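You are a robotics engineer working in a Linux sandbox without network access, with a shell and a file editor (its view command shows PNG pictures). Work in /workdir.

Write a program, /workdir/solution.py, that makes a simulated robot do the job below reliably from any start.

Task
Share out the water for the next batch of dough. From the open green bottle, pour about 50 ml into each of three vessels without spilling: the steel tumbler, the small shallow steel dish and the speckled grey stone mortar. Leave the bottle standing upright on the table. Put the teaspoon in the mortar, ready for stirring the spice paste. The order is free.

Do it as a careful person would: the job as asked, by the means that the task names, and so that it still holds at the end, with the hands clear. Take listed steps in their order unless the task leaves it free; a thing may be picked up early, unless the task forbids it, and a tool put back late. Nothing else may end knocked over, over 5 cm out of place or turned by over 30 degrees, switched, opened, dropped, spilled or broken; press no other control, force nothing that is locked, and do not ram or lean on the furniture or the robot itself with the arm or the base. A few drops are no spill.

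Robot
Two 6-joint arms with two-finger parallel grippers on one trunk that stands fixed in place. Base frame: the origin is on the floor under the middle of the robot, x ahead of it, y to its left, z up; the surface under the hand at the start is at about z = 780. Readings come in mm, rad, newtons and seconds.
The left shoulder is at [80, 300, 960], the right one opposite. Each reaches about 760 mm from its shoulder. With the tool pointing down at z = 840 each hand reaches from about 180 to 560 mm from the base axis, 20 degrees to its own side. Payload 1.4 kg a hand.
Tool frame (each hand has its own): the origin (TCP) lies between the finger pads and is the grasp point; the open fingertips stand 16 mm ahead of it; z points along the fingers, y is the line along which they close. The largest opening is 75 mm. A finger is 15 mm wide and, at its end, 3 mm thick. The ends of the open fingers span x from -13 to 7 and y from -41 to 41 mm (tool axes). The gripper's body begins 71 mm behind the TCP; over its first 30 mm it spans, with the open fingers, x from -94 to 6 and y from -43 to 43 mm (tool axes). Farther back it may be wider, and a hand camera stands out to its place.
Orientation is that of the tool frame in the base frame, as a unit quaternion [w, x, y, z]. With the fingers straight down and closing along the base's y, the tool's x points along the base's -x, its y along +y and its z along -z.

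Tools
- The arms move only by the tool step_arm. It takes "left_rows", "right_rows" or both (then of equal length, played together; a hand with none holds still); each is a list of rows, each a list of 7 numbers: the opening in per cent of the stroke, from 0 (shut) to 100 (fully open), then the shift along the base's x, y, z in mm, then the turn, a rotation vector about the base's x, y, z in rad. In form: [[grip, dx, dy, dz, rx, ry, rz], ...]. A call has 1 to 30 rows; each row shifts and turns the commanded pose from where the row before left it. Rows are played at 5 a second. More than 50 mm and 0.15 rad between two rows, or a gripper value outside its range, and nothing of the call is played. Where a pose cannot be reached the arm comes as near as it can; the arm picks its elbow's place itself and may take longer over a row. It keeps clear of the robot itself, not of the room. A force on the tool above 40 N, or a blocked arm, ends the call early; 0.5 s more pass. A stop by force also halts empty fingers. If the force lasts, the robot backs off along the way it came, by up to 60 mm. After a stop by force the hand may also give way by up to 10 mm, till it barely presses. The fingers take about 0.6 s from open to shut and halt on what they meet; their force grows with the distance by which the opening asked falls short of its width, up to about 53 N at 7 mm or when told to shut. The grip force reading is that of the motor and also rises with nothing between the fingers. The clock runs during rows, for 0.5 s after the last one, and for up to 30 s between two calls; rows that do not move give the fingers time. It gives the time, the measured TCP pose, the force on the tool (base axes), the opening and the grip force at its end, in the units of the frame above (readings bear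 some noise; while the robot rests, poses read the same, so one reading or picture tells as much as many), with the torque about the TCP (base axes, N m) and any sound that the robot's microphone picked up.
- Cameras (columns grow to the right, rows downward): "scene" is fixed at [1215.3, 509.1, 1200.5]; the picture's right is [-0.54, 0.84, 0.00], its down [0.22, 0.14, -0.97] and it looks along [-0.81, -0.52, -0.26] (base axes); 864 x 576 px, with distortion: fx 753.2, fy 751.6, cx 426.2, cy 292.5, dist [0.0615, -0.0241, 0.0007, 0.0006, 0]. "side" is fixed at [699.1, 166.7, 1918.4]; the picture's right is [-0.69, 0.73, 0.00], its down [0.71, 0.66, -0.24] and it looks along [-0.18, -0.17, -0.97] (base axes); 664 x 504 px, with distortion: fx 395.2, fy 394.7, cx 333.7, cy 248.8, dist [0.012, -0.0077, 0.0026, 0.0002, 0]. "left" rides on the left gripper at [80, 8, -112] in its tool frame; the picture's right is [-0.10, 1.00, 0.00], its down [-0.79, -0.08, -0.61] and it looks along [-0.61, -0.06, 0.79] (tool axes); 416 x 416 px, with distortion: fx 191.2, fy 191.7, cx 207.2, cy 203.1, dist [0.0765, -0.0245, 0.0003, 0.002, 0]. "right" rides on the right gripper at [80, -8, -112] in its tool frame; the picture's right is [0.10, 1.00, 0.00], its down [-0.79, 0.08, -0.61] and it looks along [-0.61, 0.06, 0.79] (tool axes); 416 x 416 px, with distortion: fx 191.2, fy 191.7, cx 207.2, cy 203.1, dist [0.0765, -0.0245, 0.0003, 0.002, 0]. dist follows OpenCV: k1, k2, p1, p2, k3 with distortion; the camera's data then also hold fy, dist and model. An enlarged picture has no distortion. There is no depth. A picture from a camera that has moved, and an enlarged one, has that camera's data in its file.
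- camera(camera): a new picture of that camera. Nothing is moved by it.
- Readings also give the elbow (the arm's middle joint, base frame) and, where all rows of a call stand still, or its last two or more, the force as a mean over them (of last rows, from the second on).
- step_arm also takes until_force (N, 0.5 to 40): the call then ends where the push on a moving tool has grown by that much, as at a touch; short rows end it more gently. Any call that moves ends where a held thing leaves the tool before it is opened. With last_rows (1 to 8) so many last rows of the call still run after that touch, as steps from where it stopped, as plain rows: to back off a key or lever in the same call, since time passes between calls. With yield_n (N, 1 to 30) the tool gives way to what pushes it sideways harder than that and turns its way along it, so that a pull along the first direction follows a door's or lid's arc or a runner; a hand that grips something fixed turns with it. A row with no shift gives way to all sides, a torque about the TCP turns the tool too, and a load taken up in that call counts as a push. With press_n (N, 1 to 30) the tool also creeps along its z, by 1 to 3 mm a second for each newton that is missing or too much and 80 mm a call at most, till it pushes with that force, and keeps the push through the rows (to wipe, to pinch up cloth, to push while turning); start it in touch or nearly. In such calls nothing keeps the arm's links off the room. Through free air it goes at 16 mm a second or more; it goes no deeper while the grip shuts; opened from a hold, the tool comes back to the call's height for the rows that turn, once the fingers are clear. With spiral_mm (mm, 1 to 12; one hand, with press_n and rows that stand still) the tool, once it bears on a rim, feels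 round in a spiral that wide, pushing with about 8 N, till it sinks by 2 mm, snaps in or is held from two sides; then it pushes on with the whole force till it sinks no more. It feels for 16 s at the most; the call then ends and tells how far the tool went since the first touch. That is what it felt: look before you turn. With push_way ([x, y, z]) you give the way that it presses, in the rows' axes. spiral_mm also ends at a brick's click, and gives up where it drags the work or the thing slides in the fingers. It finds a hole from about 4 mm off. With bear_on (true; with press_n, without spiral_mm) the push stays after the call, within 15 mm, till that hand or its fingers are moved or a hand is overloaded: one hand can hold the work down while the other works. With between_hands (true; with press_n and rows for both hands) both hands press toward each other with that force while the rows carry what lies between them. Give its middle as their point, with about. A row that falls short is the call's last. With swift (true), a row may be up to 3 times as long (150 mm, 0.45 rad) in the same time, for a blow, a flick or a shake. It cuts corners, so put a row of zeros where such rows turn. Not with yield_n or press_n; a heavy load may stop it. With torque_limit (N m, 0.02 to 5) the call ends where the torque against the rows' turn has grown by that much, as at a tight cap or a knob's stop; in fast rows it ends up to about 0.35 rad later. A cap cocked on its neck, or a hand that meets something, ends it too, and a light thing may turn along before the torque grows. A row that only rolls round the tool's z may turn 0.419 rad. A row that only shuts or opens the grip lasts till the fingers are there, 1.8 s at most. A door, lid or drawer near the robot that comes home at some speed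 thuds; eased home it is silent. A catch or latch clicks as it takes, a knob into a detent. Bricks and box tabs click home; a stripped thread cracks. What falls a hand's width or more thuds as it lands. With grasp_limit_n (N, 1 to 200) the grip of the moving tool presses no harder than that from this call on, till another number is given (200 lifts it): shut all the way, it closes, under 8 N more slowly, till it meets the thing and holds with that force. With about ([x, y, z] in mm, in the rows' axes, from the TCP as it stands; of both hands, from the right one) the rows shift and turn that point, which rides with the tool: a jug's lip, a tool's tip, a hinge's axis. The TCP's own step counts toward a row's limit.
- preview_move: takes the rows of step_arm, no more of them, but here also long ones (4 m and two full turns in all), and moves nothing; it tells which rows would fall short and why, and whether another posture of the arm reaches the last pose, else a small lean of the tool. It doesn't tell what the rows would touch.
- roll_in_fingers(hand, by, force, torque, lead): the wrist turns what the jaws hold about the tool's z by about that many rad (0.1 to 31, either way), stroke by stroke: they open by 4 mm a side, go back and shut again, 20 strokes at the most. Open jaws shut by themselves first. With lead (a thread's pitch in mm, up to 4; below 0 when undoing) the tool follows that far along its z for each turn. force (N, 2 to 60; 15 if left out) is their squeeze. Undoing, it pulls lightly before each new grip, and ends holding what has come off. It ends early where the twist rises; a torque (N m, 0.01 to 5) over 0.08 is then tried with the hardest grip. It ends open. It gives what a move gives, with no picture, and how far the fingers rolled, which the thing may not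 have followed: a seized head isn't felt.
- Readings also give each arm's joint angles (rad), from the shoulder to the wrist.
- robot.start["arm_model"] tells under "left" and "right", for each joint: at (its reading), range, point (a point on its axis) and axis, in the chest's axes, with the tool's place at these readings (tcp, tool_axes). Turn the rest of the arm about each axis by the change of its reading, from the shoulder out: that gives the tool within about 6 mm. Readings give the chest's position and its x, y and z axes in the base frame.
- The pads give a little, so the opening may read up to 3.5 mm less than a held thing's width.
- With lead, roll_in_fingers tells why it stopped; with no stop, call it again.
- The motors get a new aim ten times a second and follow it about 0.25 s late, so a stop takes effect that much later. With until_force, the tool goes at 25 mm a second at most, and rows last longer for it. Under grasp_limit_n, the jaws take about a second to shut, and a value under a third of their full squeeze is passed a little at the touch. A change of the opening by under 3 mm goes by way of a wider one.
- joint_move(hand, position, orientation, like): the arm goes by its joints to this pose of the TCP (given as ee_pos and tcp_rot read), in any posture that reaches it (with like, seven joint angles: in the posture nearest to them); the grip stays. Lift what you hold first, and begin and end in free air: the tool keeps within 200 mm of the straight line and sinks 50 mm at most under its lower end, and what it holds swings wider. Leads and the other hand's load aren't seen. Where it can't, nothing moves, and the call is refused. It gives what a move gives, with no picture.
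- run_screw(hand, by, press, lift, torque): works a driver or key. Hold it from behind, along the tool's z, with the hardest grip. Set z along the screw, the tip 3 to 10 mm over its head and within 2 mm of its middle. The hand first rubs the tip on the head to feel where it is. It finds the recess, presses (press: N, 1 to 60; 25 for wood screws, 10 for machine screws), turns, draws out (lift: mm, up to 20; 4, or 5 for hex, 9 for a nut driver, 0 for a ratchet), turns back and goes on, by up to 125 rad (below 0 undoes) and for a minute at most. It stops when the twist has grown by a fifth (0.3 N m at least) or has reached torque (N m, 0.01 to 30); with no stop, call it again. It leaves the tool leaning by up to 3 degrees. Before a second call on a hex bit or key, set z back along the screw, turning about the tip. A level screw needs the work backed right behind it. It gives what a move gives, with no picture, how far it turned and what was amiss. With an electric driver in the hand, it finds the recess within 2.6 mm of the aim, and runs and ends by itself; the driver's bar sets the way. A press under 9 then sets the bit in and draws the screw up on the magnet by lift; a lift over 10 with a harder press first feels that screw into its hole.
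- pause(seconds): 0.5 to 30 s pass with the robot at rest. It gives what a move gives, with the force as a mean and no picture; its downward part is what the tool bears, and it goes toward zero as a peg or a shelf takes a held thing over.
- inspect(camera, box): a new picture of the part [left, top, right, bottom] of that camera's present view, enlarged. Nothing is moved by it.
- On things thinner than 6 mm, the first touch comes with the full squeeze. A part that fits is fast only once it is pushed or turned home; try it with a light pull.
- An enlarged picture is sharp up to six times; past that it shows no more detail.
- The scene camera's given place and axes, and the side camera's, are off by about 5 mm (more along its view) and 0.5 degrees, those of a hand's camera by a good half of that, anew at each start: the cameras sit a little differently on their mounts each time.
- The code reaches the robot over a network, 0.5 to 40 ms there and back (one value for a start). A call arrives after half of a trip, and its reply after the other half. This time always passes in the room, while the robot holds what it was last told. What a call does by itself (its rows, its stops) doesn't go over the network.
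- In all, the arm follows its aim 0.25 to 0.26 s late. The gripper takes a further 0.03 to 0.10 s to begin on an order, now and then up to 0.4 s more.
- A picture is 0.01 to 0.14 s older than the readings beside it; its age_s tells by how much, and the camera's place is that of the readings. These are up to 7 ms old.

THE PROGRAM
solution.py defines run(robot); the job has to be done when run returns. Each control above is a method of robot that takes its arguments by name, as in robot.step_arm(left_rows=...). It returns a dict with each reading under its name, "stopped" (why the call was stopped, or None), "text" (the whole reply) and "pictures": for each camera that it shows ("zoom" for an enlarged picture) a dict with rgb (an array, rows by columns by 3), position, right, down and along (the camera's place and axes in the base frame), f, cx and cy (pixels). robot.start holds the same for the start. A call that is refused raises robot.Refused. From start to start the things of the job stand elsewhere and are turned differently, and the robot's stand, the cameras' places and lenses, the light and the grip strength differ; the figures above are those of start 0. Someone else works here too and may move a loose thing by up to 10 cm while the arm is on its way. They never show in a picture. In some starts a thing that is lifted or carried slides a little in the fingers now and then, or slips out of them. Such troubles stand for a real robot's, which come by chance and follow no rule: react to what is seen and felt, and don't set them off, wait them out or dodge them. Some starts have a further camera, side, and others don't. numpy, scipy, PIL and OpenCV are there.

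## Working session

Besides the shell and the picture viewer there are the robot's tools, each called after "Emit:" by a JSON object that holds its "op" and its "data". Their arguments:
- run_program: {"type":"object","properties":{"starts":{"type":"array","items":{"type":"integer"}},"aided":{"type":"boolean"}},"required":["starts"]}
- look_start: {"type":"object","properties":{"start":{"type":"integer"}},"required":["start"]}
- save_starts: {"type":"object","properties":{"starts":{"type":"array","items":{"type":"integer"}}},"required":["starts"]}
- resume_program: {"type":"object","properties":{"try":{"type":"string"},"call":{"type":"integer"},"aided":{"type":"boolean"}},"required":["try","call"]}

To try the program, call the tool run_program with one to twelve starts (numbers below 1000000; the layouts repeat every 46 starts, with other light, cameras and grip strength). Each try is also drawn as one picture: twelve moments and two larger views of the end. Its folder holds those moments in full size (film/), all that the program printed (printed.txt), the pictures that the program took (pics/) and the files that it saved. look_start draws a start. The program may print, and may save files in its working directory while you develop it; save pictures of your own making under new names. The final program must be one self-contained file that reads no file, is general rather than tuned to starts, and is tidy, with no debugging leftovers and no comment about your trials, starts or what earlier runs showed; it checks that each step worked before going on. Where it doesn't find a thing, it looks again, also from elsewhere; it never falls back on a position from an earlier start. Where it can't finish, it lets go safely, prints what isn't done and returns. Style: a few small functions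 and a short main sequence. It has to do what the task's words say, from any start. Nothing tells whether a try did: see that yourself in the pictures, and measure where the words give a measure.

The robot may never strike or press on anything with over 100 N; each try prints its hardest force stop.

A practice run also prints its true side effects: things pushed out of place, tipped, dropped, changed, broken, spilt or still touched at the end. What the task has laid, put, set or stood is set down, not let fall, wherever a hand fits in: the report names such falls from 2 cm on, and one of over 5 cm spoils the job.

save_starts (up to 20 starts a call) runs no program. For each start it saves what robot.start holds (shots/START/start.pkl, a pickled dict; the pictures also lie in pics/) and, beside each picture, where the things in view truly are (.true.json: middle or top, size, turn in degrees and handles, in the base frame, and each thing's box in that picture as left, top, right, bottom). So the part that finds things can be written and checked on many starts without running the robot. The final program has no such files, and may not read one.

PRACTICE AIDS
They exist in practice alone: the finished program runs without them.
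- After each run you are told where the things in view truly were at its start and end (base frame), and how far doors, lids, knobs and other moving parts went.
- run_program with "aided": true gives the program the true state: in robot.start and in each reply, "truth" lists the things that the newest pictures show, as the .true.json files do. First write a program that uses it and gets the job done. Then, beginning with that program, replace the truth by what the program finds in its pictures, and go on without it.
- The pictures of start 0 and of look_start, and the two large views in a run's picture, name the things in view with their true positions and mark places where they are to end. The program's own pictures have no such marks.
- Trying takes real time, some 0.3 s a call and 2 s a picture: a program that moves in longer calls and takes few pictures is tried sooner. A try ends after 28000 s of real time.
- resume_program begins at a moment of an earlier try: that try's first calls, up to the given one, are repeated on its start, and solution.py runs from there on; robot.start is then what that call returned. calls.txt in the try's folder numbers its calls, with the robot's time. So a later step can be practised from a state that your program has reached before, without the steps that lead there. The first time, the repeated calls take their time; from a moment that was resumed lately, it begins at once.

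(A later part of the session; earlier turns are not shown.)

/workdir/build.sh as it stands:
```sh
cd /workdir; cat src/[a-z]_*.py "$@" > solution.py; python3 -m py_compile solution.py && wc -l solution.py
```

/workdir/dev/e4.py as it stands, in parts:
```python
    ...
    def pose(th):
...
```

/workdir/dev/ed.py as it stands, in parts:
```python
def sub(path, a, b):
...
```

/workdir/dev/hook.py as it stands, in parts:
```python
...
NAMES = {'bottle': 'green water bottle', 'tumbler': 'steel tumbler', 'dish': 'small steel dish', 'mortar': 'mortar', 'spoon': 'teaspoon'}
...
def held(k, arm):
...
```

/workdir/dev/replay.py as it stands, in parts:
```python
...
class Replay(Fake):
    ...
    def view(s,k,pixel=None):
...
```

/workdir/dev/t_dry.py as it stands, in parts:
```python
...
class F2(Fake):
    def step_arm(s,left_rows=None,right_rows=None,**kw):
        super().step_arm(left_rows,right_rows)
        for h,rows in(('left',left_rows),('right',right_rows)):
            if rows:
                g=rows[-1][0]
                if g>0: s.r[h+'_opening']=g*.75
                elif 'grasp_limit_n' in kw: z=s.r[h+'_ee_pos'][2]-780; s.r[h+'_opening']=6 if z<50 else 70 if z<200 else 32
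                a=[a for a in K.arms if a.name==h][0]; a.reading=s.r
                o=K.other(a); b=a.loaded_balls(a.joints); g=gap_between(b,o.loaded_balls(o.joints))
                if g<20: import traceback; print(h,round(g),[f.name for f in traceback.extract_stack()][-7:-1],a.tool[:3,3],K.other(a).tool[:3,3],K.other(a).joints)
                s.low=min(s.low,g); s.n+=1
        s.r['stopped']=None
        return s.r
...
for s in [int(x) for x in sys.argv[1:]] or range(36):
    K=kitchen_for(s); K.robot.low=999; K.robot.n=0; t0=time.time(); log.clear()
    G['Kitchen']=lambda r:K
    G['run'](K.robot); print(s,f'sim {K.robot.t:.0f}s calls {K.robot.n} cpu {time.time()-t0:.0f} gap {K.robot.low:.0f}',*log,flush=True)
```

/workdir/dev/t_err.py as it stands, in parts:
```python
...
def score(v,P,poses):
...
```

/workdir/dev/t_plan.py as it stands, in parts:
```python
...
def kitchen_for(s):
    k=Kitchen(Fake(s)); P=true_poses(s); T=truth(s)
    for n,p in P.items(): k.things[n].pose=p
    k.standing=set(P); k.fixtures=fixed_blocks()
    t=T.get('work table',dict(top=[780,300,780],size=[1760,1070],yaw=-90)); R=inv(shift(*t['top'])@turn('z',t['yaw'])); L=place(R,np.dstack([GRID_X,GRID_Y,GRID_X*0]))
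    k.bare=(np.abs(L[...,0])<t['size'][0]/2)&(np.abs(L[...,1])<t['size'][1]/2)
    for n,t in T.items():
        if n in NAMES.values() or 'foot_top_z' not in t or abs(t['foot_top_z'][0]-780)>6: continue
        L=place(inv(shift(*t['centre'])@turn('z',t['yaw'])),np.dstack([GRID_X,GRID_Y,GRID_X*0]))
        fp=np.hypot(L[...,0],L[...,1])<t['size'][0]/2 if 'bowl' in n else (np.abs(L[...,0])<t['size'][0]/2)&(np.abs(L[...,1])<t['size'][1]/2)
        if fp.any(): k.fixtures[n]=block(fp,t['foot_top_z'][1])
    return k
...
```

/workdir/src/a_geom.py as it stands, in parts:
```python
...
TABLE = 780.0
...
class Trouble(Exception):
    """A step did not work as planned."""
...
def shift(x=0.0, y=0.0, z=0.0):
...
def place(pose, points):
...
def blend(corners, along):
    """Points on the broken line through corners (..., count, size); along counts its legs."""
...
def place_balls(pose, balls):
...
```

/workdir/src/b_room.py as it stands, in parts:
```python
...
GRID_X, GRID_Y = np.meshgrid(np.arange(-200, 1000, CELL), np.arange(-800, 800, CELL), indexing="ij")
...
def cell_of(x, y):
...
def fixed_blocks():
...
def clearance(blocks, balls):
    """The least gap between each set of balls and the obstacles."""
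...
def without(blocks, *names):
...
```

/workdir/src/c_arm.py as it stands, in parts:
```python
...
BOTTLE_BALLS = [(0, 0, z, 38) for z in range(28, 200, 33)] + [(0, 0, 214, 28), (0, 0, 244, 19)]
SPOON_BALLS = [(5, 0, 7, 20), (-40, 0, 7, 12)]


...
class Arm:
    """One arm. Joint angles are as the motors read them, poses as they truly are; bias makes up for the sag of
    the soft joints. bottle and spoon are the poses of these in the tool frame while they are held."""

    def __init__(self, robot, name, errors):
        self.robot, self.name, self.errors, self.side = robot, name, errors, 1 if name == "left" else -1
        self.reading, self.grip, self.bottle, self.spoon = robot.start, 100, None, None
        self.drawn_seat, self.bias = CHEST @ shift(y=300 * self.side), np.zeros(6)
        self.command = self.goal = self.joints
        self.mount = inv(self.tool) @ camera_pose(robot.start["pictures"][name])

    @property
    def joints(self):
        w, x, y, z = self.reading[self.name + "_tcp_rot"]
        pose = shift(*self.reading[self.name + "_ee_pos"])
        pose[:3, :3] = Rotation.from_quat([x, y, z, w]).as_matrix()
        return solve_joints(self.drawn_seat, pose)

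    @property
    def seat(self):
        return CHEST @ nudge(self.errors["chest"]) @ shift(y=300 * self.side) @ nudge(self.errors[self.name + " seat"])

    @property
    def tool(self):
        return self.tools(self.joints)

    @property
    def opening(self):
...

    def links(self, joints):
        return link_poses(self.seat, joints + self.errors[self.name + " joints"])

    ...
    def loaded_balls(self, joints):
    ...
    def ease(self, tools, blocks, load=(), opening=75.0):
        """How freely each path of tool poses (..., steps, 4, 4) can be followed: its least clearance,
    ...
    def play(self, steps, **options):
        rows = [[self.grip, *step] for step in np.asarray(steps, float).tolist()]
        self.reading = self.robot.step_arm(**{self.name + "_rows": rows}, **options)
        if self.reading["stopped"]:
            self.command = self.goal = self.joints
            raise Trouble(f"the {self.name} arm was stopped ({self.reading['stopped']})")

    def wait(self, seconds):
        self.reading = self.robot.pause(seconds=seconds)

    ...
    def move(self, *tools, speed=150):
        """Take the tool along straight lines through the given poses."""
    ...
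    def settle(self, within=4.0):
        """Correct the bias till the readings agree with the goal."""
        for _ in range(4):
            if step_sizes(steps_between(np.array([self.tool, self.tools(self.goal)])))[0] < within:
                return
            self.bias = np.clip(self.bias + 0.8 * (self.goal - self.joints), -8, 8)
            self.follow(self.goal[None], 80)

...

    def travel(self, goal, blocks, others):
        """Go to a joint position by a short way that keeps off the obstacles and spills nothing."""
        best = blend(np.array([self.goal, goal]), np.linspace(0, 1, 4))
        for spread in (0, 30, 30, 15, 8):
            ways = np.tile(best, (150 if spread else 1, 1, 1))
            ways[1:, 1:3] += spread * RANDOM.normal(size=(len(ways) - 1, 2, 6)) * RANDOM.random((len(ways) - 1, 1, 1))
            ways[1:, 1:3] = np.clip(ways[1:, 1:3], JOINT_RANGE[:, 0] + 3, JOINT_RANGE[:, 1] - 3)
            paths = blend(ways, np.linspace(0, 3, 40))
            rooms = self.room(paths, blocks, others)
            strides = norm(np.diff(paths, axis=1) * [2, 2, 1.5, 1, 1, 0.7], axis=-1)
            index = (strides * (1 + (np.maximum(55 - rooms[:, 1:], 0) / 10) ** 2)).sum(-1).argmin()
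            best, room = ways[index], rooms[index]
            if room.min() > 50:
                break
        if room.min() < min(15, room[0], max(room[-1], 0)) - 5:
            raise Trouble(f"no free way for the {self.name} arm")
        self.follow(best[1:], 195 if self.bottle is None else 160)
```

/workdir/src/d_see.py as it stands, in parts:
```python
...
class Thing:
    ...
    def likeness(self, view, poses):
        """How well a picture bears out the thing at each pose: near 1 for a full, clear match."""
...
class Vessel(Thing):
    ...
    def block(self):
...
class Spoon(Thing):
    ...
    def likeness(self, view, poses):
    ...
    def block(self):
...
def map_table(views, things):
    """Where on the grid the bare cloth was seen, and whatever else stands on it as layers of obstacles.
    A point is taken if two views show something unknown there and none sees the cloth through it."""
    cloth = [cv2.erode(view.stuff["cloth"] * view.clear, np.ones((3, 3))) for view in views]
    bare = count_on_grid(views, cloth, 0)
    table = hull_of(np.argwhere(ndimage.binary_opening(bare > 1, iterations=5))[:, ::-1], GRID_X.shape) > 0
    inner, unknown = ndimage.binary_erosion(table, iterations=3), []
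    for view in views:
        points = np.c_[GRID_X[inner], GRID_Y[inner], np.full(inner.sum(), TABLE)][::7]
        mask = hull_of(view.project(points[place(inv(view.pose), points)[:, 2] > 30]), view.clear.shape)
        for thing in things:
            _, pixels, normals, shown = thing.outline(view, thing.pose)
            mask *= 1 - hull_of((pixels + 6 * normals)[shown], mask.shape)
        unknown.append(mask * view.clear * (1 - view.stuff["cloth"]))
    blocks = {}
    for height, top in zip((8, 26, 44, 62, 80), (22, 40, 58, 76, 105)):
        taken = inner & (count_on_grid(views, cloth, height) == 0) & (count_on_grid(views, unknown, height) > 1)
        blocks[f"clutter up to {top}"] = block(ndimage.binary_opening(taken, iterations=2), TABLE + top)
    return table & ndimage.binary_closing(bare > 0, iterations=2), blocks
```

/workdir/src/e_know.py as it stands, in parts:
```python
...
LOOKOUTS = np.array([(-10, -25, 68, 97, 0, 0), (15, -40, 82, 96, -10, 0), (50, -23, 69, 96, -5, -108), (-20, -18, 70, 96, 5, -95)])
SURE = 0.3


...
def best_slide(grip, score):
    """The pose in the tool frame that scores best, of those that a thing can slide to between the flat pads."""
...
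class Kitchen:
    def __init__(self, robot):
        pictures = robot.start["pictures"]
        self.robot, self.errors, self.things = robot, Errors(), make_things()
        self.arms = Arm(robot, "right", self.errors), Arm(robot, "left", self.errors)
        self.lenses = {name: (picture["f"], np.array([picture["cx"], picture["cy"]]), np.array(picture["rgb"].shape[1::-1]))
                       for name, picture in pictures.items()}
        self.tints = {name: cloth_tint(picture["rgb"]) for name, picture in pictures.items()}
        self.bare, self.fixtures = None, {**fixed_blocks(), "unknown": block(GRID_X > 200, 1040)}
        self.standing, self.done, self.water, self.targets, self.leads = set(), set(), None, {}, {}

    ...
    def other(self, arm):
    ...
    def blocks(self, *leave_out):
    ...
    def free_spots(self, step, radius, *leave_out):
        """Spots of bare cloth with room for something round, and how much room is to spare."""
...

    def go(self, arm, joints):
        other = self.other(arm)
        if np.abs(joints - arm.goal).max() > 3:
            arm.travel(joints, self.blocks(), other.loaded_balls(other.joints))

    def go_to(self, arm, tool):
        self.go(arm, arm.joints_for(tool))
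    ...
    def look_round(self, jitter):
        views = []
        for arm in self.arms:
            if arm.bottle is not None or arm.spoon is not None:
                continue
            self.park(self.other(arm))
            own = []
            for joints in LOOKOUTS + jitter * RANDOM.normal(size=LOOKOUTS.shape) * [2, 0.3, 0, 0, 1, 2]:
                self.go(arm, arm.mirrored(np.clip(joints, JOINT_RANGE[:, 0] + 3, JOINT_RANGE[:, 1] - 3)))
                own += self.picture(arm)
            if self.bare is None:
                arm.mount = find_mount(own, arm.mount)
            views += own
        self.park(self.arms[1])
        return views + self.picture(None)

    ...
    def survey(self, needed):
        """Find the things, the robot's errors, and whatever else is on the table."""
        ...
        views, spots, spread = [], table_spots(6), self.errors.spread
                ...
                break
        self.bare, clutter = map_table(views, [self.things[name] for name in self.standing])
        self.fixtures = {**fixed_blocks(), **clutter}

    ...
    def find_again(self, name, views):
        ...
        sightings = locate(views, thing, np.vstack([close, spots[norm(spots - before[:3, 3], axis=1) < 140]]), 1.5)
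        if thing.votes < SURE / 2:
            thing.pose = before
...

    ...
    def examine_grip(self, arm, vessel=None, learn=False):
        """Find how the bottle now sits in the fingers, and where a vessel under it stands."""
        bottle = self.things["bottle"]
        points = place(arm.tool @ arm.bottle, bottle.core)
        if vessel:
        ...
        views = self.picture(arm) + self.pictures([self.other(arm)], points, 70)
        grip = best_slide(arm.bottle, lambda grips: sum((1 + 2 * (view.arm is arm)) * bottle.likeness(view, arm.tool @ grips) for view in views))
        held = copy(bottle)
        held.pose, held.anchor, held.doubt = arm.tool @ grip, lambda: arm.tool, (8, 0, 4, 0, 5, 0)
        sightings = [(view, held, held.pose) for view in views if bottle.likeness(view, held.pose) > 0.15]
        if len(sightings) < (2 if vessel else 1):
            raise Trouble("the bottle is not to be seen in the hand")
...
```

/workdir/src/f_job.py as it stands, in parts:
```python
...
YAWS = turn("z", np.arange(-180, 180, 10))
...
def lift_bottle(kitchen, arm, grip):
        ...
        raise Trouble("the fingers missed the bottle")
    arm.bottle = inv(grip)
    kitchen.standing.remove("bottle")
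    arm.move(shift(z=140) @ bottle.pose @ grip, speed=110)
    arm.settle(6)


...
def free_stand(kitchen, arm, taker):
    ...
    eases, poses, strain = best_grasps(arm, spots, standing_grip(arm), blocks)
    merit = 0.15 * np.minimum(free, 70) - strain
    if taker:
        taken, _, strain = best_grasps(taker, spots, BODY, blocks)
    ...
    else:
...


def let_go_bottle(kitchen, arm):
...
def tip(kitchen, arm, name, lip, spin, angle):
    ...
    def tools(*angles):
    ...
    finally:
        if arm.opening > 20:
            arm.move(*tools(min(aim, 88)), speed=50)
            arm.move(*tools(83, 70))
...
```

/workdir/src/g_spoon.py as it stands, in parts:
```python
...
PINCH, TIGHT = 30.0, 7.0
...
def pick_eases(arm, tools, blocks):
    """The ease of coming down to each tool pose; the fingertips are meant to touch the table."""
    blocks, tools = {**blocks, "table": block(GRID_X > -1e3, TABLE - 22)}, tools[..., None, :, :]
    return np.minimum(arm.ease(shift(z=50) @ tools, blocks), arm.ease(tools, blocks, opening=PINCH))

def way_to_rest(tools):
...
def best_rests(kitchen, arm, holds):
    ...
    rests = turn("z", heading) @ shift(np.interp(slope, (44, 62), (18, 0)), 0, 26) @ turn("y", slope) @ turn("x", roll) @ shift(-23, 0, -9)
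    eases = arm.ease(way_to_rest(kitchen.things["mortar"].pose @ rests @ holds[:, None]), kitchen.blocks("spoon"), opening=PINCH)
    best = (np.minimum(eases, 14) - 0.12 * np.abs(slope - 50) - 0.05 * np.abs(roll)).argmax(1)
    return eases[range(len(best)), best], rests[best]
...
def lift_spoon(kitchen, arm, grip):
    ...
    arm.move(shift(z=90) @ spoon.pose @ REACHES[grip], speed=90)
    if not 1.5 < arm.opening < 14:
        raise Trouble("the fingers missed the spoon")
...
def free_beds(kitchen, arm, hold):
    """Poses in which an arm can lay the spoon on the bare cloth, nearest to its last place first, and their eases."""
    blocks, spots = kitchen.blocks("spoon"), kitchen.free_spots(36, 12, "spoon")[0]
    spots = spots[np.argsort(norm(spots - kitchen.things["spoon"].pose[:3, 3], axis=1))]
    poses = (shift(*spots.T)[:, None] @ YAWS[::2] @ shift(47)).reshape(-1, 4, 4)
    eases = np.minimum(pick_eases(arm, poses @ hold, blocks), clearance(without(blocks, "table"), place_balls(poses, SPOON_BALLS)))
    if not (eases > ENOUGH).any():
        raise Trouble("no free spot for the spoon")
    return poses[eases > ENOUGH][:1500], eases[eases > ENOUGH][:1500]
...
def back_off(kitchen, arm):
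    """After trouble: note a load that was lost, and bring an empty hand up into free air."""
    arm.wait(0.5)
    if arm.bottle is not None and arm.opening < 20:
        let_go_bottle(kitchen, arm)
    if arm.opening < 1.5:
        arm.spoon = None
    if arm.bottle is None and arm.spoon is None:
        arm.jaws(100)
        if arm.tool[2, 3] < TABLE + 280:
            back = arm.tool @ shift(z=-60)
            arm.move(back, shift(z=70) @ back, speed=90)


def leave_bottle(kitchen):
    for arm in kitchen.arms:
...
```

```bash
cd /workdir && cp -r src src_old2 && python3 - <<'E'
import sys; sys.path.insert(0,'dev')
from ed import sub
# arm: span check, risk in travel
sub('src/c_arm.py','''the soft joints. bottle and spoon are the poses of these in the tool frame while they are held."""''',
'''the soft joints. bottle and spoon are the poses of these in the tool frame while they are held, and span is the
    opening at which the fingers took the bottle."""''')
sub('src/c_arm.py','''self.reading, self.grip, self.bottle, self.spoon = robot.start, 100, None, None''','''self.reading, self.grip, self.bottle, self.spoon, self.span = robot.start, 100, None, None, 0''')
sub('src/c_arm.py','''    def links(self, joints):''','''    @property
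    def loaded(self):
        return self.bottle is not None or self.spoon is not None

    @property
    def slipped(self):
        return self.bottle is not None and self.opening < self.span - 8

    def links(self, joints):''')
sub('src/c_arm.py','''            raise Trouble(f"the {self.name} arm was stopped ({self.reading['stopped']})")
''','''            raise Trouble(f"the {self.name} arm was stopped ({self.reading['stopped']})")
        if self.slipped:
            raise Trouble("the bottle has slipped")
''')
sub('src/c_arm.py','''self.bias = np.clip(self.bias + 0.8 * (self.goal - self.joints), -8, 8)''','''self.bias = np.clip(self.bias + 0.8 * (self.goal - self.joints), -SAG, SAG)''')
sub('src/c_arm.py','''SPOON_BALLS = [(5, 0, 7, 20), (-40, 0, 7, 12)]
''','''SPOON_BALLS = [(5, 0, 7, 20), (-40, 0, 7, 12), (-75, 0, 5, 8), (-110, 0, 3, 8)]
SAG = np.array([2, 3, 3, 6, 4, 4])
''')
sub('src/c_arm.py','''    def travel(self, goal, blocks, others):
        """Go to a joint position by a short way that keeps off the obstacles and spills nothing."""''','''    def travel(self, goal, blocks, others, risk):
        """Go to a joint position by a short way that keeps off the obstacles and spills nothing. risk tells how
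        much worse it is to carry something at some points than at others."""''')
sub('src/c_arm.py','''            index = (strides * (1 + (np.maximum(55 - rooms[:, 1:], 0) / 10) ** 2)).sum(-1).argmin()
            best, room = ways[index], rooms[index]
            if room.min() > 50:
                break''','''            tolls = 1 + (np.maximum(55 - rooms, 0) / 10) ** 2 + self.loaded * risk(self.tools(paths)[..., :3, 3])
            index = (strides * tolls[:, 1:]).sum(-1).argmin()
            best, room = ways[index], rooms[index]
            if room.min() > 50 and not self.loaded:
                break''')
sub('src/d_see.py','''    """Where on the grid the bare cloth was seen, and whatever else stands on it as layers of obstacles.
''','''    """Where on the grid the table is, where its bare cloth was seen, and what else is on it as layers of obstacles.
''')
sub('src/d_see.py','''    return table & ndimage.binary_closing(bare > 0, iterations=2), blocks''','''    return table, table & ndimage.binary_closing(bare > 0, iterations=2), blocks''')
sub('src/e_know.py','''SURE = 0.3
''','''SURE = 0.55
''')
sub('src/e_know.py','''thing.votes < SURE / 2''','''thing.votes < SURE / 4''')
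sub('src/e_know.py','''        self.bare, self.fixtures = None, {**fixed_blocks(), "unknown": block(GRID_X > 200, 1040)}
''','''        self.bare, self.inland = None, GRID_X * 0
        self.fixtures = {**fixed_blocks(), "unknown": block(GRID_X > 200, 1040)}
''')
sub('src/e_know.py','''    def go(self, arm, joints):''','''    def risk(self, points):
        """How bad a fall from each point would be: worse from high up, and near or beyond the table's edge."""
        edge = self.inland[cell_of(points[..., 0], points[..., 1])]
        return np.maximum(points[..., 2] - TABLE, 0) / 40 + np.maximum(130 - edge, 0) / 15

    def go(self, arm, joints):''')
sub('src/e_know.py','''other.loaded_balls(other.joints))

    def go_to''','''other.loaded_balls(other.joints), self.risk)

    def go_to''')
sub('src/e_know.py','''            if arm.bottle is not None or arm.spoon is not None:
                continue''','''            if arm.loaded:
                continue''')
sub('src/e_know.py','''        self.bare, clutter = map_table(views, [self.things[name] for name in self.standing])
''','''        table, self.bare, clutter = map_table(views, [self.things[name] for name in self.standing])
        self.inland = block(~table, TABLE)[0] - block(table, TABLE)[0]
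''')
sub('src/e_know.py','''        bottle = self.things["bottle"]
        points = place(arm.tool @ arm.bottle, bottle.core)''','''        def score(grips):
            return sum((1 + 2 * (view.arm is arm)) * bottle.likeness(view, arm.tool @ grips) for view in views)

        bottle = self.things["bottle"]
        points = place(arm.tool @ arm.bottle, bottle.core)''')
sub('src/e_know.py','''        grip = best_slide(arm.bottle, lambda grips: sum((1 + 2 * (view.arm is arm)) * bottle.likeness(view, arm.tool @ grips) for view in views))
''','''        grip = best_slide(arm.bottle, score)
        if score(grip) < 1.8:
            grip = max(grip, *(best_slide(arm.bottle @ shift(z=-drop), score) for drop in (35, 70, 105)), key=score)
''')
sub('src/e_know.py','''        if len(sightings) < (2 if vessel else 1):''','''        if score(grip) < 1 or len(sightings) < (2 if vessel else 1):''')
sub('src/f_job.py','''    arm.bottle = inv(grip)
    kitchen.standing.remove("bottle")
    arm.move(shift(z=140) @ bottle.pose @ grip, speed=110)''','''    arm.bottle, arm.span = inv(grip), arm.opening
    kitchen.standing.remove("bottle")
    arm.move(shift(z=130) @ bottle.pose @ grip, speed=110)''')
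sub('src/f_job.py','''    merit = 0.15 * np.minimum(free, 70) - strain
''','''    merit = 0.15 * np.minimum(free, 70) - strain - 0.01 * norm(spots - arm.tool[:3, 3], axis=1)
''')
sub('src/f_job.py','''        if arm.opening > 20:
''','''        if not arm.slipped:
''')
sub('src/g_spoon.py','''    return np.minimum(arm.ease(shift(z=50) @ tools, blocks), arm.ease(tools, blocks, opening=PINCH))''',
'''    return np.minimum(arm.ease(shift(z=np.array([50, 80])) @ tools, blocks), arm.ease(tools, blocks, opening=PINCH))''')
sub('src/g_spoon.py','''    eases = arm.ease(way_to_rest(kitchen.things["mortar"].pose @ rests @ holds[:, None]), kitchen.blocks("spoon"), opening=PINCH)
    best = (np.minimum(eases, 14) - 0.12 * np.abs(slope - 50) - 0.05 * np.abs(roll)).argmax(1)''',
'''    tools = kitchen.things["mortar"].pose @ rests @ holds[:, None]
    eases = arm.ease(way_to_rest(tools), kitchen.blocks("spoon"), opening=PINCH)
    best = (np.minimum(eases, 14) - 0.12 * np.abs(slope - 50) - 0.05 * np.abs(roll) - 0.5 * kitchen.risk(tools[..., :3, 3])).argmax(1)''')
sub('src/g_spoon.py','''    if not 1.5 < arm.opening < 14:''','''    if not 1 < arm.opening < 14:''')
sub('src/g_spoon.py','''    blocks, spots = kitchen.blocks("spoon"), kitchen.free_spots(36, 12, "spoon")[0]
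    spots = spots[np.argsort(norm(spots - kitchen.things["spoon"].pose[:3, 3], axis=1))]
    poses = (shift(*spots.T)[:, None] @ YAWS[::2] @ shift(47)).reshape(-1, 4, 4)
    eases = np.minimum(pick_eases(arm, poses @ hold, blocks), clearance(without(blocks, "table"), place_balls(poses, SPOON_BALLS)))
''','''    blocks, spots = kitchen.blocks("spoon"), kitchen.free_spots(36, 12, "spoon")[0]
    spots = spots[np.argsort(norm(spots - kitchen.things["spoon"].pose[:3, 3], axis=1) + 30 * kitchen.risk(spots))]
    poses = (shift(*spots.T)[:, None] @ YAWS[::2] @ shift(47)).reshape(-1, 4, 4)
    beside = {**blocks, "table": block(~kitchen.bare | (kitchen.inland < 30), TABLE)}
    eases = np.minimum(pick_eases(arm, poses @ hold, blocks), clearance(beside, place_balls(poses, SPOON_BALLS)))
''')
sub('src/g_spoon.py','''    arm.wait(0.5)
    if arm.bottle is not None and arm.opening < 20:
        let_go_bottle(kitchen, arm)
    if arm.opening < 1.5:
        arm.spoon = None
    if arm.bottle is None and arm.spoon is None:
''','''    arm.wait(0.5)
    if arm.slipped:
        height = np.interp(arm.opening, (20, 33, 43, 62), (254, 240, 223, 203))
        arm.bottle, arm.span = arm.bottle @ shift(z=inv(arm.bottle)[2, 3] - height), arm.opening
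    if arm.bottle is not None:
        foot = (arm.tool @ arm.bottle)[2, 3] - TABLE
        if foot < 25 or arm.opening < 20:
            arm.move(shift(z=-np.clip(foot + 5, 0, 30)) @ arm.tool, speed=35)
            let_go_bottle(kitchen, arm)
    if arm.opening < 1:
        arm.spoon = None
    if not arm.loaded:
''')
sub('src/g_spoon.py','''    """After trouble: note a load that was lost, and bring an empty hand up into free air."""''','''    """After trouble: note a load that has slipped, let go of a bottle that is at the table already, and bring an
    empty hand up into free air."""''')
sub('dev/t_plan.py','''    for n,t in T.items():
        if n in NAMES''','''    k.inland=block(~k.bare,0)[0]-block(k.bare,0)[0]
    for n,t in T.items():
        if n in NAMES''')
sub('dev/t_dry.py','''                s.low=min(s.low,g); s.n+=1''','''                s.low=min(s.low,g); s.n+=1''')
sub('dev/t_dry.py','''log=[]
''','''log=[]
_f=Arm.follow
def fo(a,path,speed=150):
    if a.loaded:
        p=a.tools(blend(np.vstack([a.goal,path]),np.linspace(0,len(path),30)))[:,:3,3]; k='spoon' if a.spoon is not None else 'bottle'
        h,e=STAT.get(k,(0,999)); STAT[k]=(max(h,int(p[:,2].max()-TABLE)),min(e,int(K.inland[cell_of(p[:,0],p[:,1])].min())))
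    _f(a,path,speed)
Arm.follow=fo; STAT={}
''')
sub('dev/t_dry.py','''log.clear()''','''log.clear(); STAT.clear()''')
sub('dev/t_dry.py''',"""*log,flush=True""","""STAT,*log,flush=True""")
E
(python3 dev/t_dry.py $(seq 0 17) > v/d1.txt 2>&1 &  python3 dev/t_dry.py $(seq 18 35) > v/d2.txt 2>&1; wait); cat v/d1.txt v/d2.txt | cut -c1-230
```

```text
0 sim 237s calls 130 cpu 23 gap 60 {'bottle': (376, 76), 'spoon': (237, 52)} lift:rN stand:r[ 440 -255] lift:r stand:r[368 200] lift_spoon:r
1 sim 232s calls 112 cpu 23 gap 64 {'bottle': (322, 40), 'spoon': (234, 40)} lift:l stand:l[512 151] lift_spoon:r
2 sim 237s calls 129 cpu 19 gap 58 {'bottle': (322, -45), 'spoon': (363, 42)} lift:r stand:r[415 128] lift_spoon:r lay_spoon_handy lift_spoon:r
3 sim 217s calls 110 cpu 19 gap 61 {'bottle': (322, 144), 'spoon': (226, 60)} lift:r stand:r[535   7] lift_spoon:r
4 sim 235s calls 128 cpu 22 gap 61 {'bottle': (381, 40), 'spoon': (223, 60)} lift:rN stand:r[ 415 -159] lift:r stand:r[ 512 -136] lift_spoon:r
5 sim 214s calls 110 cpu 19 gap 51 {'bottle': (322, 36), 'spoon': (236, -4)} lift:r stand:r[ 584 -303] lift_spoon:r
6 sim 210s calls 110 cpu 20 gap 99 {'bottle': (322, -8), 'spoon': (265, 48)} lift:r stand:r[ 512 -135] lift_spoon:r
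7 sim 229s calls 111 cpu 21 gap 98 {'bottle': (322, 52), 'spoon': (243, 24)} lift:l stand:l[463 151] lift_spoon:r
8 sim 211s calls 110 cpu 19 gap 59 {'bottle': (322, 72), 'spoon': (231, 60)} lift:r stand:r[559 -87] lift_spoon:r
9 sim 212s calls 110 cpu 20 gap 61 {'bottle': (322, 76), 'spoon': (238, 88)} lift:r stand:r[416 152] lift_spoon:r
10 sim 220s calls 111 cpu 17 gap 29 {'bottle': (322, 124), 'spoon': (251, 96)} lift:l stand:l[463 200] lift_spoon:r
11 sim 212s calls 110 cpu 20 gap 60 {'bottle': (322, -48), 'spoon': (234, 56)} lift:r stand:r[608 -63] lift_spoon:r
12 sim 224s calls 111 cpu 21 gap 61 {'bottle': (322, 100), 'spoon': (233, 44)} lift:r stand:r[320 224] lift_spoon:r
13 sim 234s calls 128 cpu 20 gap 58 {'bottle': (376, -60), 'spoon': (216, 4)} lift:rN stand:r[ 463 -279] lift:r stand:r[ 607 -160] lift_spoon:r
14 sim 209s calls 110 cpu 19 gap 63 {'bottle': (322, -40), 'spoon': (241, 56)} lift:r stand:r[512 -40] lift_spoon:r
15 sim 206s calls 110 cpu 19 gap 60 {'bottle': (322, 208), 'spoon': (236, 108)} lift:r stand:r[ 560 -183] lift_spoon:r
16 sim 205s calls 111 cpu 28 gap 55 {'bottle': (322, 36), 'spoon': (242, 48)} lift:r stand:r[416 104] lift_spoon:r
17 sim 225s calls 129 cpu 34 gap 100 {'bottle': (376, 130), 'spoon': (269, -11)} lift:lN stand:l[416 151] lift:l stand:l[560 248] lift_spoon:r
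18 sim 245s calls 129 cpu 25 gap 68 {'bottle': (322, 68), 'spoon': (247, 28)} lift:l stand:l[487 247] lift_spoon:r lay_spoon_handy lift_spoon:r
19 sim 218s calls 110 cpu 20 gap 47 {'bottle': (322, 84), 'spoon': (240, 48)} lift:r stand:r[ 656 -160] lift_spoon:r
20 sim 213s calls 110 cpu 21 gap 50 {'bottle': (322, 156), 'spoon': (263, 100)} lift:r stand:r[ 511 -135] lift_spoon:r
21 sim 206s calls 110 cpu 20 gap 85 {'bottle': (322, -44), 'spoon': (249, 136)} lift:r stand:r[463 128] lift_spoon:r
22 sim 206s calls 110 cpu 19 gap 63 {'bottle': (322, -12), 'spoon': (257, 52)} lift:r stand:r[535 -88] lift_spoon:r
23 sim 233s calls 129 cpu 21 gap 60 {'bottle': (376, 52), 'spoon': (223, 52)} lift:rN stand:r[ 440 -135] lift:r stand:r[511 -40] lift_spoon:r
24 sim 236s calls 128 cpu 20 gap 41 {'bottle': (376, 16), 'spoon': (260, 16)} lift:rN stand:r[ 367 -159] lift:r stand:r[584 -39] lift_spoon:r
25 sim 207s calls 110 cpu 22 gap 61 {'bottle': (322, 68), 'spoon': (231, 40)} lift:r stand:r[392 128] lift_spoon:r
26 sim 213s calls 111 cpu 18 gap 57 {'bottle': (322, 28), 'spoon': (245, 60)} lift:r stand:r[ 559 -279] lift_spoon:r
27 sim 218s calls 111 cpu 18 gap 61 {'bottle': (322, 76), 'spoon': (262, 28)} lift:r stand:r[368 224] lift_spoon:r
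28 sim 261s calls 146 cpu 20 gap 50 {'bottle': (376, -32), 'spoon': (250, 32)} lift:rN stand:r[ 463 -279] lift:r stand:r[560   8] lift_spoon:r lay_spoon_handy lift_spoon:r
29 sim 222s calls 110 cpu 18 gap 98 {'bottle': (322, 136), 'spoon': (256, 8)} lift:r stand:r[ 512 -135] lift_spoon:r
30 sim 214s calls 110 cpu 20 gap 59 {'bottle': (322, -12), 'spoon': (252, 40)} lift:r stand:r[ 512 -135] lift_spoon:r
31 sim 219s calls 110 cpu 21 gap 69 {'bottle': (322, -112), 'spoon': (268, 88)} lift:r stand:r[ 607 -135] lift_spoon:r
32 sim 213s calls 111 cpu 20 gap 55 {'bottle': (322, 40), 'spoon': (246, 124)} lift:r stand:r[488 -40] lift_spoon:r
33 sim 239s calls 128 cpu 22 gap 62 {'bottle': (322, -48), 'spoon': (259, 32)} lift:r stand:r[ 656 -207] lift_spoon:r lay_spoon_handy lift_spoon:r
34 sim 226s calls 112 cpu 29 gap 60 {'bottle': (322, 176), 'spoon': (254, 136)} lift:r stand:r[512 -39] lift_spoon:r
35 sim 206s calls 110 cpu 31 gap 37 {'bottle': (322, 184), 'spoon': (250, 60)} lift:r stand:r[ 560 -207] lift_spoon:r
```

```bash
cd /workdir && sh build.sh dev/hook.py
```

```text
1471 solution.py
```

Emit:
{"op": "run_program", "data": {"starts": [46,35,2,18,3,17,28,33], "aided": true}}

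```text
start 46: the program ran to its end; ended at 420 s after 323 calls; force stops 0; side effects: none; picture: runs/013_start46/film.png
truly, at the start (base frame, mm): green water bottle middle [320.0, -188.0, 907.0], turned 103.0 degrees; steel tumbler middle [511.0, -135.0, 828.0], turned -168.0 degrees; small steel dish middle [434.0, 46.0, 795.0], turned -66.0 degrees; mortar middle [457.0, -432.0, 825.0], turned -164.0 degrees; work table top [805.0, 300.0, 780.0], turned -90.0 degrees; teaspoon middle [298.0, -422.0, 787.0], turned 89.0 degrees; bottle cap middle [330.0, -90.0, 789.0], turned -90.0 degrees; striped board middle [672.0, 309.0, 788.0], turned -73.0 degrees; hanging ring middle [622.0, 463.0, 785.0], turned to -0.4 degrees (shut -1.0, open 100.0); dough strand middle [710.0, 305.0, 798.0]; kitchen scale tare button middle [654.0, -505.0, 799.0], slid to -0.0 (shut 0.0, open 2.0); kitchen scale middle [740.0, -450.0, 789.0], turned -90.0 degrees; dough scrap middle [726.0, 34.0, 794.0]; dough lump middle [780.0, 88.0, 812.0]
truly, at the end (base frame, mm): green water bottle middle [339.0, 186.0, 907.0], turned 137.0 degrees; steel tumbler middle [511.0, -135.0, 828.0], turned -168.0 degrees; small steel dish middle [434.0, 46.0, 795.0], turned -66.0 degrees; mortar middle [457.0, -432.0, 825.0], turned -164.0 degrees; work table top [805.0, 300.0, 780.0], turned -90.0 degrees; teaspoon middle [484.0, -460.0, 858.0], turned 142.0 degrees; pail lid middle [600.0, 720.0, 1048.0], turned -90.0 degrees
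truly, parts that move: hanging ring turns from -1 (shut) to 100 (open) degrees: -0.4 at the start, -0.4 to -0.4 on the way, -0.4 at the end; kitchen scale tare button slides from 0 (shut) to 2 (open) mm: -0 at the start, -0 to -0 on the way, -0 at the end
352 spoon: the fingers missed the spoon
363 spoon: the spoon has been moved
420 real 1303 LrN Lr 184 m 166 m 133 t 111 t 82 d 36 Sr in=True

start 35: the program ran to its end; ended at 470 s after 350 calls; force stops 0; side effects: none; picture: runs/013_start35/film.png
truly, at the start (base frame, mm): green water bottle middle [529.0, -167.0, 907.0], turned 78.0 degrees; steel tumbler middle [575.0, -54.0, 828.0], turned 10.0 degrees; small steel dish middle [360.0, 43.0, 795.0], turned 65.0 degrees; mortar middle [487.0, -520.0, 825.0], turned -38.0 degrees; work table top [805.0, 300.0, 780.0], turned -90.0 degrees; teaspoon middle [322.0, -197.0, 787.0], turned 95.0 degrees; bottle cap middle [330.0, -90.0, 789.0], turned -90.0 degrees; striped board middle [672.0, 309.0, 788.0], turned -73.0 degrees; hanging ring middle [622.0, 463.0, 785.0], turned to -0.4 degrees (shut -1.0, open 100.0); dough strand middle [710.0, 305.0, 798.0]; kitchen scale tare button middle [654.0, -505.0, 799.0], slid to -0.0 (shut 0.0, open 2.0); kitchen scale middle [740.0, -450.0, 789.0], turned -90.0 degrees; dough scrap middle [726.0, 34.0, 794.0]; dough lump middle [780.0, 88.0, 812.0]; dough ring middle [824.0, 369.0, 786.0]; dough ring middle [828.0, 344.0, 786.0]
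truly, at the end (base frame, mm): green water bottle middle [349.0, 222.0, 907.0], turned 112.0 degrees; steel tumbler middle [575.0, -54.0, 828.0], turned 10.0 degrees; small steel dish middle [360.0, 43.0, 795.0], turned 65.0 degrees; mortar middle [487.0, -520.0, 825.0], turned -38.0 degrees; work table top [805.0, 300.0, 780.0], turned -90.0 degrees; teaspoon middle [522.0, -498.0, 859.0], turned -151.0 degrees; pail lid middle [600.0, 720.0, 1048.0], turned -90.0 degrees
truly, parts that move: hanging ring turns from -1 (shut) to 100 (open) degrees: -0.4 at the start, -0.4 to -0.4 on the way, -0.4 at the end; kitchen scale tare button slides from 0 (shut) to 2 (open) mm: -0 at the start, -0 to -0 on the way, -0 at the end
408 spoon: the right arm was stopped (stopped in row 4 (right hand): the held thing left the tool; the commanded pose is now the measured one)
470 real 1417 Lr 182 m 173 m 151 m 124 Lr t 93 t 63 d 15 Sr in=True

start 2: the program ran to its end; ended at 536 s after 362 calls; force stops 0; side effects: teaspoon was let fall 3 cm into its place; picture: runs/013_start2/film.png
truly, at the start (base frame, mm): green water bottle middle [711.0, -112.0, 907.0], turned 123.0 degrees; steel tumbler middle [636.0, -33.0, 828.0], turned 24.0 degrees; small steel dish middle [414.0, -37.0, 795.0], turned -69.0 degrees; mortar middle [788.0, -402.0, 825.0], turned 144.0 degrees; work table top [534.0, 463.0, 780.0], turned -45.0 degrees; teaspoon middle [677.0, -366.0, 787.0], turned -135.0 degrees; striped board middle [433.0, 376.0, 788.0], turned -28.0 degrees; dough strand middle [463.0, 400.0, 798.0]; bottle cap middle [474.0, -148.0, 789.0], turned -45.0 degrees; dough ring middle [519.0, 510.0, 786.0]; dough ring middle [540.0, 499.0,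 786.0]; dough ring middle [499.0, 525.0, 786.0]; dough ring middle [563.0, 490.0, 786.0]; dough ring middle [481.0, 541.0, 786.0]; dough lump middle [666.0, 296.0, 812.0]; dough ring middle [588.0, 487.0, 786.0]
truly, at the end (base frame, mm): green water bottle middle [400.0, 133.0, 907.0], turned 142.0 degrees; steel tumbler middle [636.0, -33.0, 828.0], turned 24.0 degrees; small steel dish middle [414.0, -37.0, 795.0], turned -69.0 degrees; mortar middle [788.0, -402.0, 825.0], turned 144.0 degrees; work table top [534.0, 463.0, 780.0], turned -45.0 degrees; teaspoon middle [816.0, -377.0, 857.0], turned -131.0 degrees; pail lid middle [93.0, 615.0, 1048.0], turned -45.0 degrees; white pail middle [93.0, 615.0, 916.0], turned -45.0 degrees; small steel tin lid middle [296.0, 656.0, 846.0], turned -45.0 degrees; pail handle middle [-12.0, 628.0, 982.0], turned to -0.0 degrees (shut 0.0, open 200.0); small steel tin middle [296.0, 656.0, 815.0], turned -45.0 degrees; dough strand middle [463.0, 400.0, 798.0]; striped board middle [433.0, 376.0, 788.0], turned -28.0 degrees
truly, parts that move: pail handle turns from 0 (shut) to 200 (open) degrees: -0 at the start, -0 to -0 on the way, -0 at the end; hanging ring turns from -1 (shut) to 100 (open) degrees: -0.4 at the start, -0.4 to -0.4 on the way, -0.4 at the end; kitchen scale tare button slides from 0 (shut) to 2 (open) mm: -0 at the start, -0 to -0 on the way, -0 at the end
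398 spoon: the spoon is not to be seen in the mortar
488 spoon: no hand can get at the spoon
521 spoon: no hand can get at the spoon
526 spoon: no hand can get at the spoon
531 spoon: no hand can get at the spoon
536 spoon: no hand can get at the spoon
536 Not done: spoon
536 real 1455 Lr 179 m 164 m 133 t 105 t 81 d 36 d 26 Sr Sr in=False in=False

start 18: the program ran to its end; ended at 543 s after 368 calls; force stops 0; side effects: none; picture: runs/013_start18/film.png
truly, at the start (base frame, mm): green water bottle middle [286.0, -134.0, 907.0], turned -161.0 degrees; steel tumbler middle [527.0, 101.0, 828.0], turned -150.0 degrees; small steel dish middle [405.0, 45.0, 795.0], turned -78.0 degrees; mortar middle [468.0, -213.0, 825.0], turned 7.0 degrees; work table top [755.0, 500.0, 780.0], turned -90.0 degrees; teaspoon middle [283.0, -236.0, 787.0], turned -2.0 degrees; kitchen scale tare button middle [604.0, -305.0, 799.0], slid to -0.0 (shut 0.0, open 2.0); bottle cap middle [280.0, 110.0, 789.0], turned -90.0 degrees; dough scrap middle [676.0, 234.0, 794.0]; kitchen scale middle [690.0, -250.0, 789.0], turned -90.0 degrees; striped board middle [622.0, 509.0, 788.0], turned -73.0 degrees; dough lump middle [730.0, 288.0, 812.0]; dough strand middle [660.0, 505.0, 798.0]; steel mixing bowl middle [735.0, 248.0, 821.0], turned -90.0 degrees
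truly, at the end (base frame, mm): green water bottle middle [498.0, 243.0, 907.0], turned -93.0 degrees; steel tumbler middle [527.0, 101.0, 828.0], turned -150.0 degrees; small steel dish middle [405.0, 45.0, 795.0], turned -78.0 degrees; mortar middle [468.0, -213.0, 825.0], turned 7.0 degrees; work table top [755.0, 500.0, 780.0], turned -90.0 degrees; teaspoon middle [475.0, -251.0, 860.0], turned 112.0 degrees
truly, parts that move: kitchen scale tare button slides from 0 (shut) to 2 (open) mm: -0 at the start, -0 to -0 on the way, -0 at the end
374 spoon: the fingers missed the spoon
398 spoon: the spoon has been moved
466 spoon: the right arm was stopped (stopped in row 6 (right hand): the held thing left the tool; the commanded pose is now the measured one)
480 spoon: the spoon has been moved
543 real 1523 Ll 182 m 161 m 141 m 132 t 108 t 81 d 36 Sr Sr in=True

start 3: the program ran to its end; ended at 513 s after 371 calls; force stops 0; side effects: none; picture: runs/013_start3/film.png
truly, at the start (base frame, mm): green water bottle middle [438.0, -166.0, 907.0], turned -17.0 degrees; steel tumbler middle [610.0, -122.0, 828.0], turned 150.0 degrees; small steel dish middle [389.0, 73.0, 795.0], turned -71.0 degrees; mortar middle [402.0, -458.0, 825.0], turned 102.0 degrees; work table top [805.0, 350.0, 780.0], turned -90.0 degrees; teaspoon middle [317.0, -316.0, 787.0], turned 148.0 degrees; bottle cap middle [330.0, -40.0, 789.0], turned -90.0 degrees; striped board middle [672.0, 359.0, 788.0], turned -73.0 degrees; kitchen scale tare button middle [654.0, -455.0, 799.0], slid to -0.0 (shut 0.0, open 2.0); hanging ring middle [622.0, 513.0, 785.0], turned to -0.4 degrees (shut -1.0, open 100.0); dough strand middle [710.0, 355.0, 798.0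]; kitchen scale middle [740.0, -400.0, 789.0], turned -90.0 degrees; dough scrap middle [726.0, 84.0, 794.0]; dough lump middle [780.0, 138.0, 812.0]; steel mixing bowl middle [785.0, 98.0, 821.0], turned -90.0 degrees; dough ring middle [828.0, 394.0, 786.0]
truly, at the end (base frame, mm): green water bottle middle [542.0, 9.0, 907.0], turned 29.0 degrees; steel tumbler middle [610.0, -122.0, 828.0], turned 151.0 degrees; small steel dish middle [389.0, 73.0, 795.0], turned -71.0 degrees; mortar middle [402.0, -458.0, 825.0], turned 102.0 degrees; work table top [805.0, 350.0, 780.0], turned -90.0 degrees; teaspoon middle [424.0, -432.0, 855.0], turned -156.0 degrees; pail lid middle [600.0, 770.0, 1048.0], turned -90.0 degrees
truly, parts that move: kitchen scale tare button slides from 0 (shut) to 2 (open) mm: -0 at the start, -0 to -0 on the way, -0 at the end; hanging ring turns from -1 (shut) to 100 (open) degrees: -0.4 at the start, -0.4 to -0.4 on the way, -0.4 at the end
513 real 1451 Lr 180 m 153 m 112 t 73 Lr tx Lr t 63 d 18 d 11 Sr in=True

start 17: the program ran to its end; ended at 572 s after 404 calls; force stops 0; side effects: none; picture: runs/013_start17/film.png
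truly, at the start (base frame, mm): green water bottle middle [347.0, 252.0, 907.0], turned -152.0 degrees; steel tumbler middle [639.0, 379.0, 828.0], turned -101.0 degrees; small steel dish middle [433.0, 354.0, 795.0], turned 157.0 degrees; mortar middle [581.0, -10.0, 825.0], turned -54.0 degrees; work table top [322.0, 817.0, 780.0], turned -45.0 degrees; teaspoon middle [369.0, 6.0, 787.0], turned 131.0 degrees; bottle cap middle [262.0, 205.0, 789.0], turned -45.0 degrees; dough scrap middle [454.0, 572.0, 794.0]; steel mixing bowl middle [486.0, 625.0, 821.0], turned -45.0 degrees; dough lump middle [454.0, 649.0, 812.0]; kitchen scale middle [806.0, 240.0, 789.0], turned -45.0 degrees; kitchen scale tare button middle [784.0, 141.0, 799.0], slid to -0.0 (shut 0.0, open 2.0)
truly, at the end (base frame, mm): green water bottle middle [547.0, 252.0, 907.0], turned -158.0 degrees; steel tumbler middle [639.0, 379.0, 828.0], turned -101.0 degrees; small steel dish middle [433.0, 354.0, 795.0], turned 157.0 degrees; mortar middle [581.0, -10.0, 825.0], turned -54.0 degrees; work table top [322.0, 817.0, 780.0], turned -45.0 degrees; teaspoon middle [593.0, 25.0, 856.0], turned -94.0 degrees; dough scrap middle [454.0, 572.0, 794.0]; steel mixing bowl middle [486.0, 625.0, 821.0], turned -45.0 degrees
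truly, parts that move: kitchen scale tare button slides from 0 (shut) to 2 (open) mm: -0 at the start, -0 to -0 on the way, -0 at the end
119 mortar: the left arm was stopped (stopped in row 6 (left hand): the held thing left the tool; the commanded pose is now the measured one)
184 mortar: the mortar is not where it was
572 real 1517 LlN Ll 181 m 159 m 131 t 98 t 71 dx Ll d 24 Sr in=True

start 28: the program ran to its end; ended at 456 s after 340 calls; force stops 0; side effects: none; picture: runs/013_start28/film.png
truly, at the start (base frame, mm): green water bottle middle [279.0, -174.0, 907.0], turned 11.0 degrees; steel tumbler middle [507.0, -128.0, 828.0], turned 85.0 degrees; small steel dish middle [396.0, 82.0, 795.0], turned 162.0 degrees; mortar middle [397.0, -471.0, 825.0], turned 155.0 degrees; teaspoon middle [311.0, -330.0, 787.0], turned -15.0 degrees; bottle cap middle [330.0, -40.0, 789.0], turned -90.0 degrees; striped board middle [672.0, 359.0, 788.0], turned -73.0 degrees; kitchen scale tare button middle [654.0, -455.0, 799.0], slid to -0.0 (shut 0.0, open 2.0); hanging ring middle [622.0, 513.0, 785.0], turned to -0.4 degrees (shut -1.0, open 100.0); dough strand middle [710.0, 355.0, 798.0]; kitchen scale middle [740.0, -400.0, 789.0], turned -90.0 degrees; dough scrap middle [726.0, 84.0, 794.0]; dough lump middle [780.0, 138.0, 812.0]; steel mixing bowl middle [785.0, 98.0, 821.0], turned -90.0 degrees
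truly, at the end (base frame, mm): green water bottle middle [569.0, 10.0, 907.0], turned 56.0 degrees; steel tumbler middle [507.0, -128.0, 828.0], turned 85.0 degrees; small steel dish middle [396.0, 82.0, 795.0], turned 162.0 degrees; mortar middle [397.0, -471.0, 825.0], turned 155.0 degrees; teaspoon middle [418.0, -442.0, 856.0], turned -131.0 degrees
truly, parts that move: kitchen scale tare button slides from 0 (shut) to 2 (open) mm: -0 at the start, -0 to -0 on the way, -0 at the end; hanging ring turns from -1 (shut) to 100 (open) degrees: -0.4 at the start, -0.4 to -0.4 on the way, -0.4 at the end
456 real 1411 LrN Lr 182 m 169 m 140 m 118 t 87 t 67 d 13 Sr Sr in=True

start 33: the program ran to its end; ended at 415 s after 310 calls; force stops 0; side effects: none; picture: runs/013_start33/film.png
truly, at the start (base frame, mm): green water bottle middle [401.0, -175.0, 907.0], turned -84.0 degrees; steel tumbler middle [529.0, -125.0, 828.0], turned 103.0 degrees; small steel dish middle [515.0, 106.0, 795.0], turned -83.0 degrees; mortar middle [415.0, -445.0, 825.0], turned 148.0 degrees; work table top [805.0, 350.0, 780.0], turned -90.0 degrees; teaspoon middle [337.0, -265.0, 787.0], turned 1.0 degrees; bottle cap middle [330.0, -40.0, 789.0], turned -90.0 degrees; striped board middle [672.0, 359.0, 788.0], turned -73.0 degrees; kitchen scale tare button middle [654.0, -455.0, 799.0], slid to -0.0 (shut 0.0, open 2.0); dough strand middle [710.0, 355.0, 798.0]; kitchen scale middle [740.0, -400.0, 789.0], turned -90.0 degrees; dough scrap middle [726.0, 84.0, 794.0]; dough lump middle [780.0, 138.0, 812.0]; steel mixing bowl middle [785.0, 98.0, 821.0], turned -90.0 degrees
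truly, at the end (base frame, mm): green water bottle middle [638.0, -213.0, 907.0], turned -44.0 degrees; steel tumbler middle [529.0, -125.0, 828.0], turned 103.0 degrees; small steel dish middle [515.0, 106.0, 795.0], turned -83.0 degrees; mortar middle [415.0, -445.0, 825.0], turned 148.0 degrees; work table top [805.0, 350.0, 780.0], turned -90.0 degrees; teaspoon middle [426.0, -415.0, 854.0], turned -110.0 degrees
truly, parts that move: kitchen scale tare button slides from 0 (shut) to 2 (open) mm: -0 at the start, -0 to -0 on the way, -0 at the end
415 real 1405 Lr 185 m 178 m 143 m 135 t 111 t 85 d 45 d 34 Sr in=True
```

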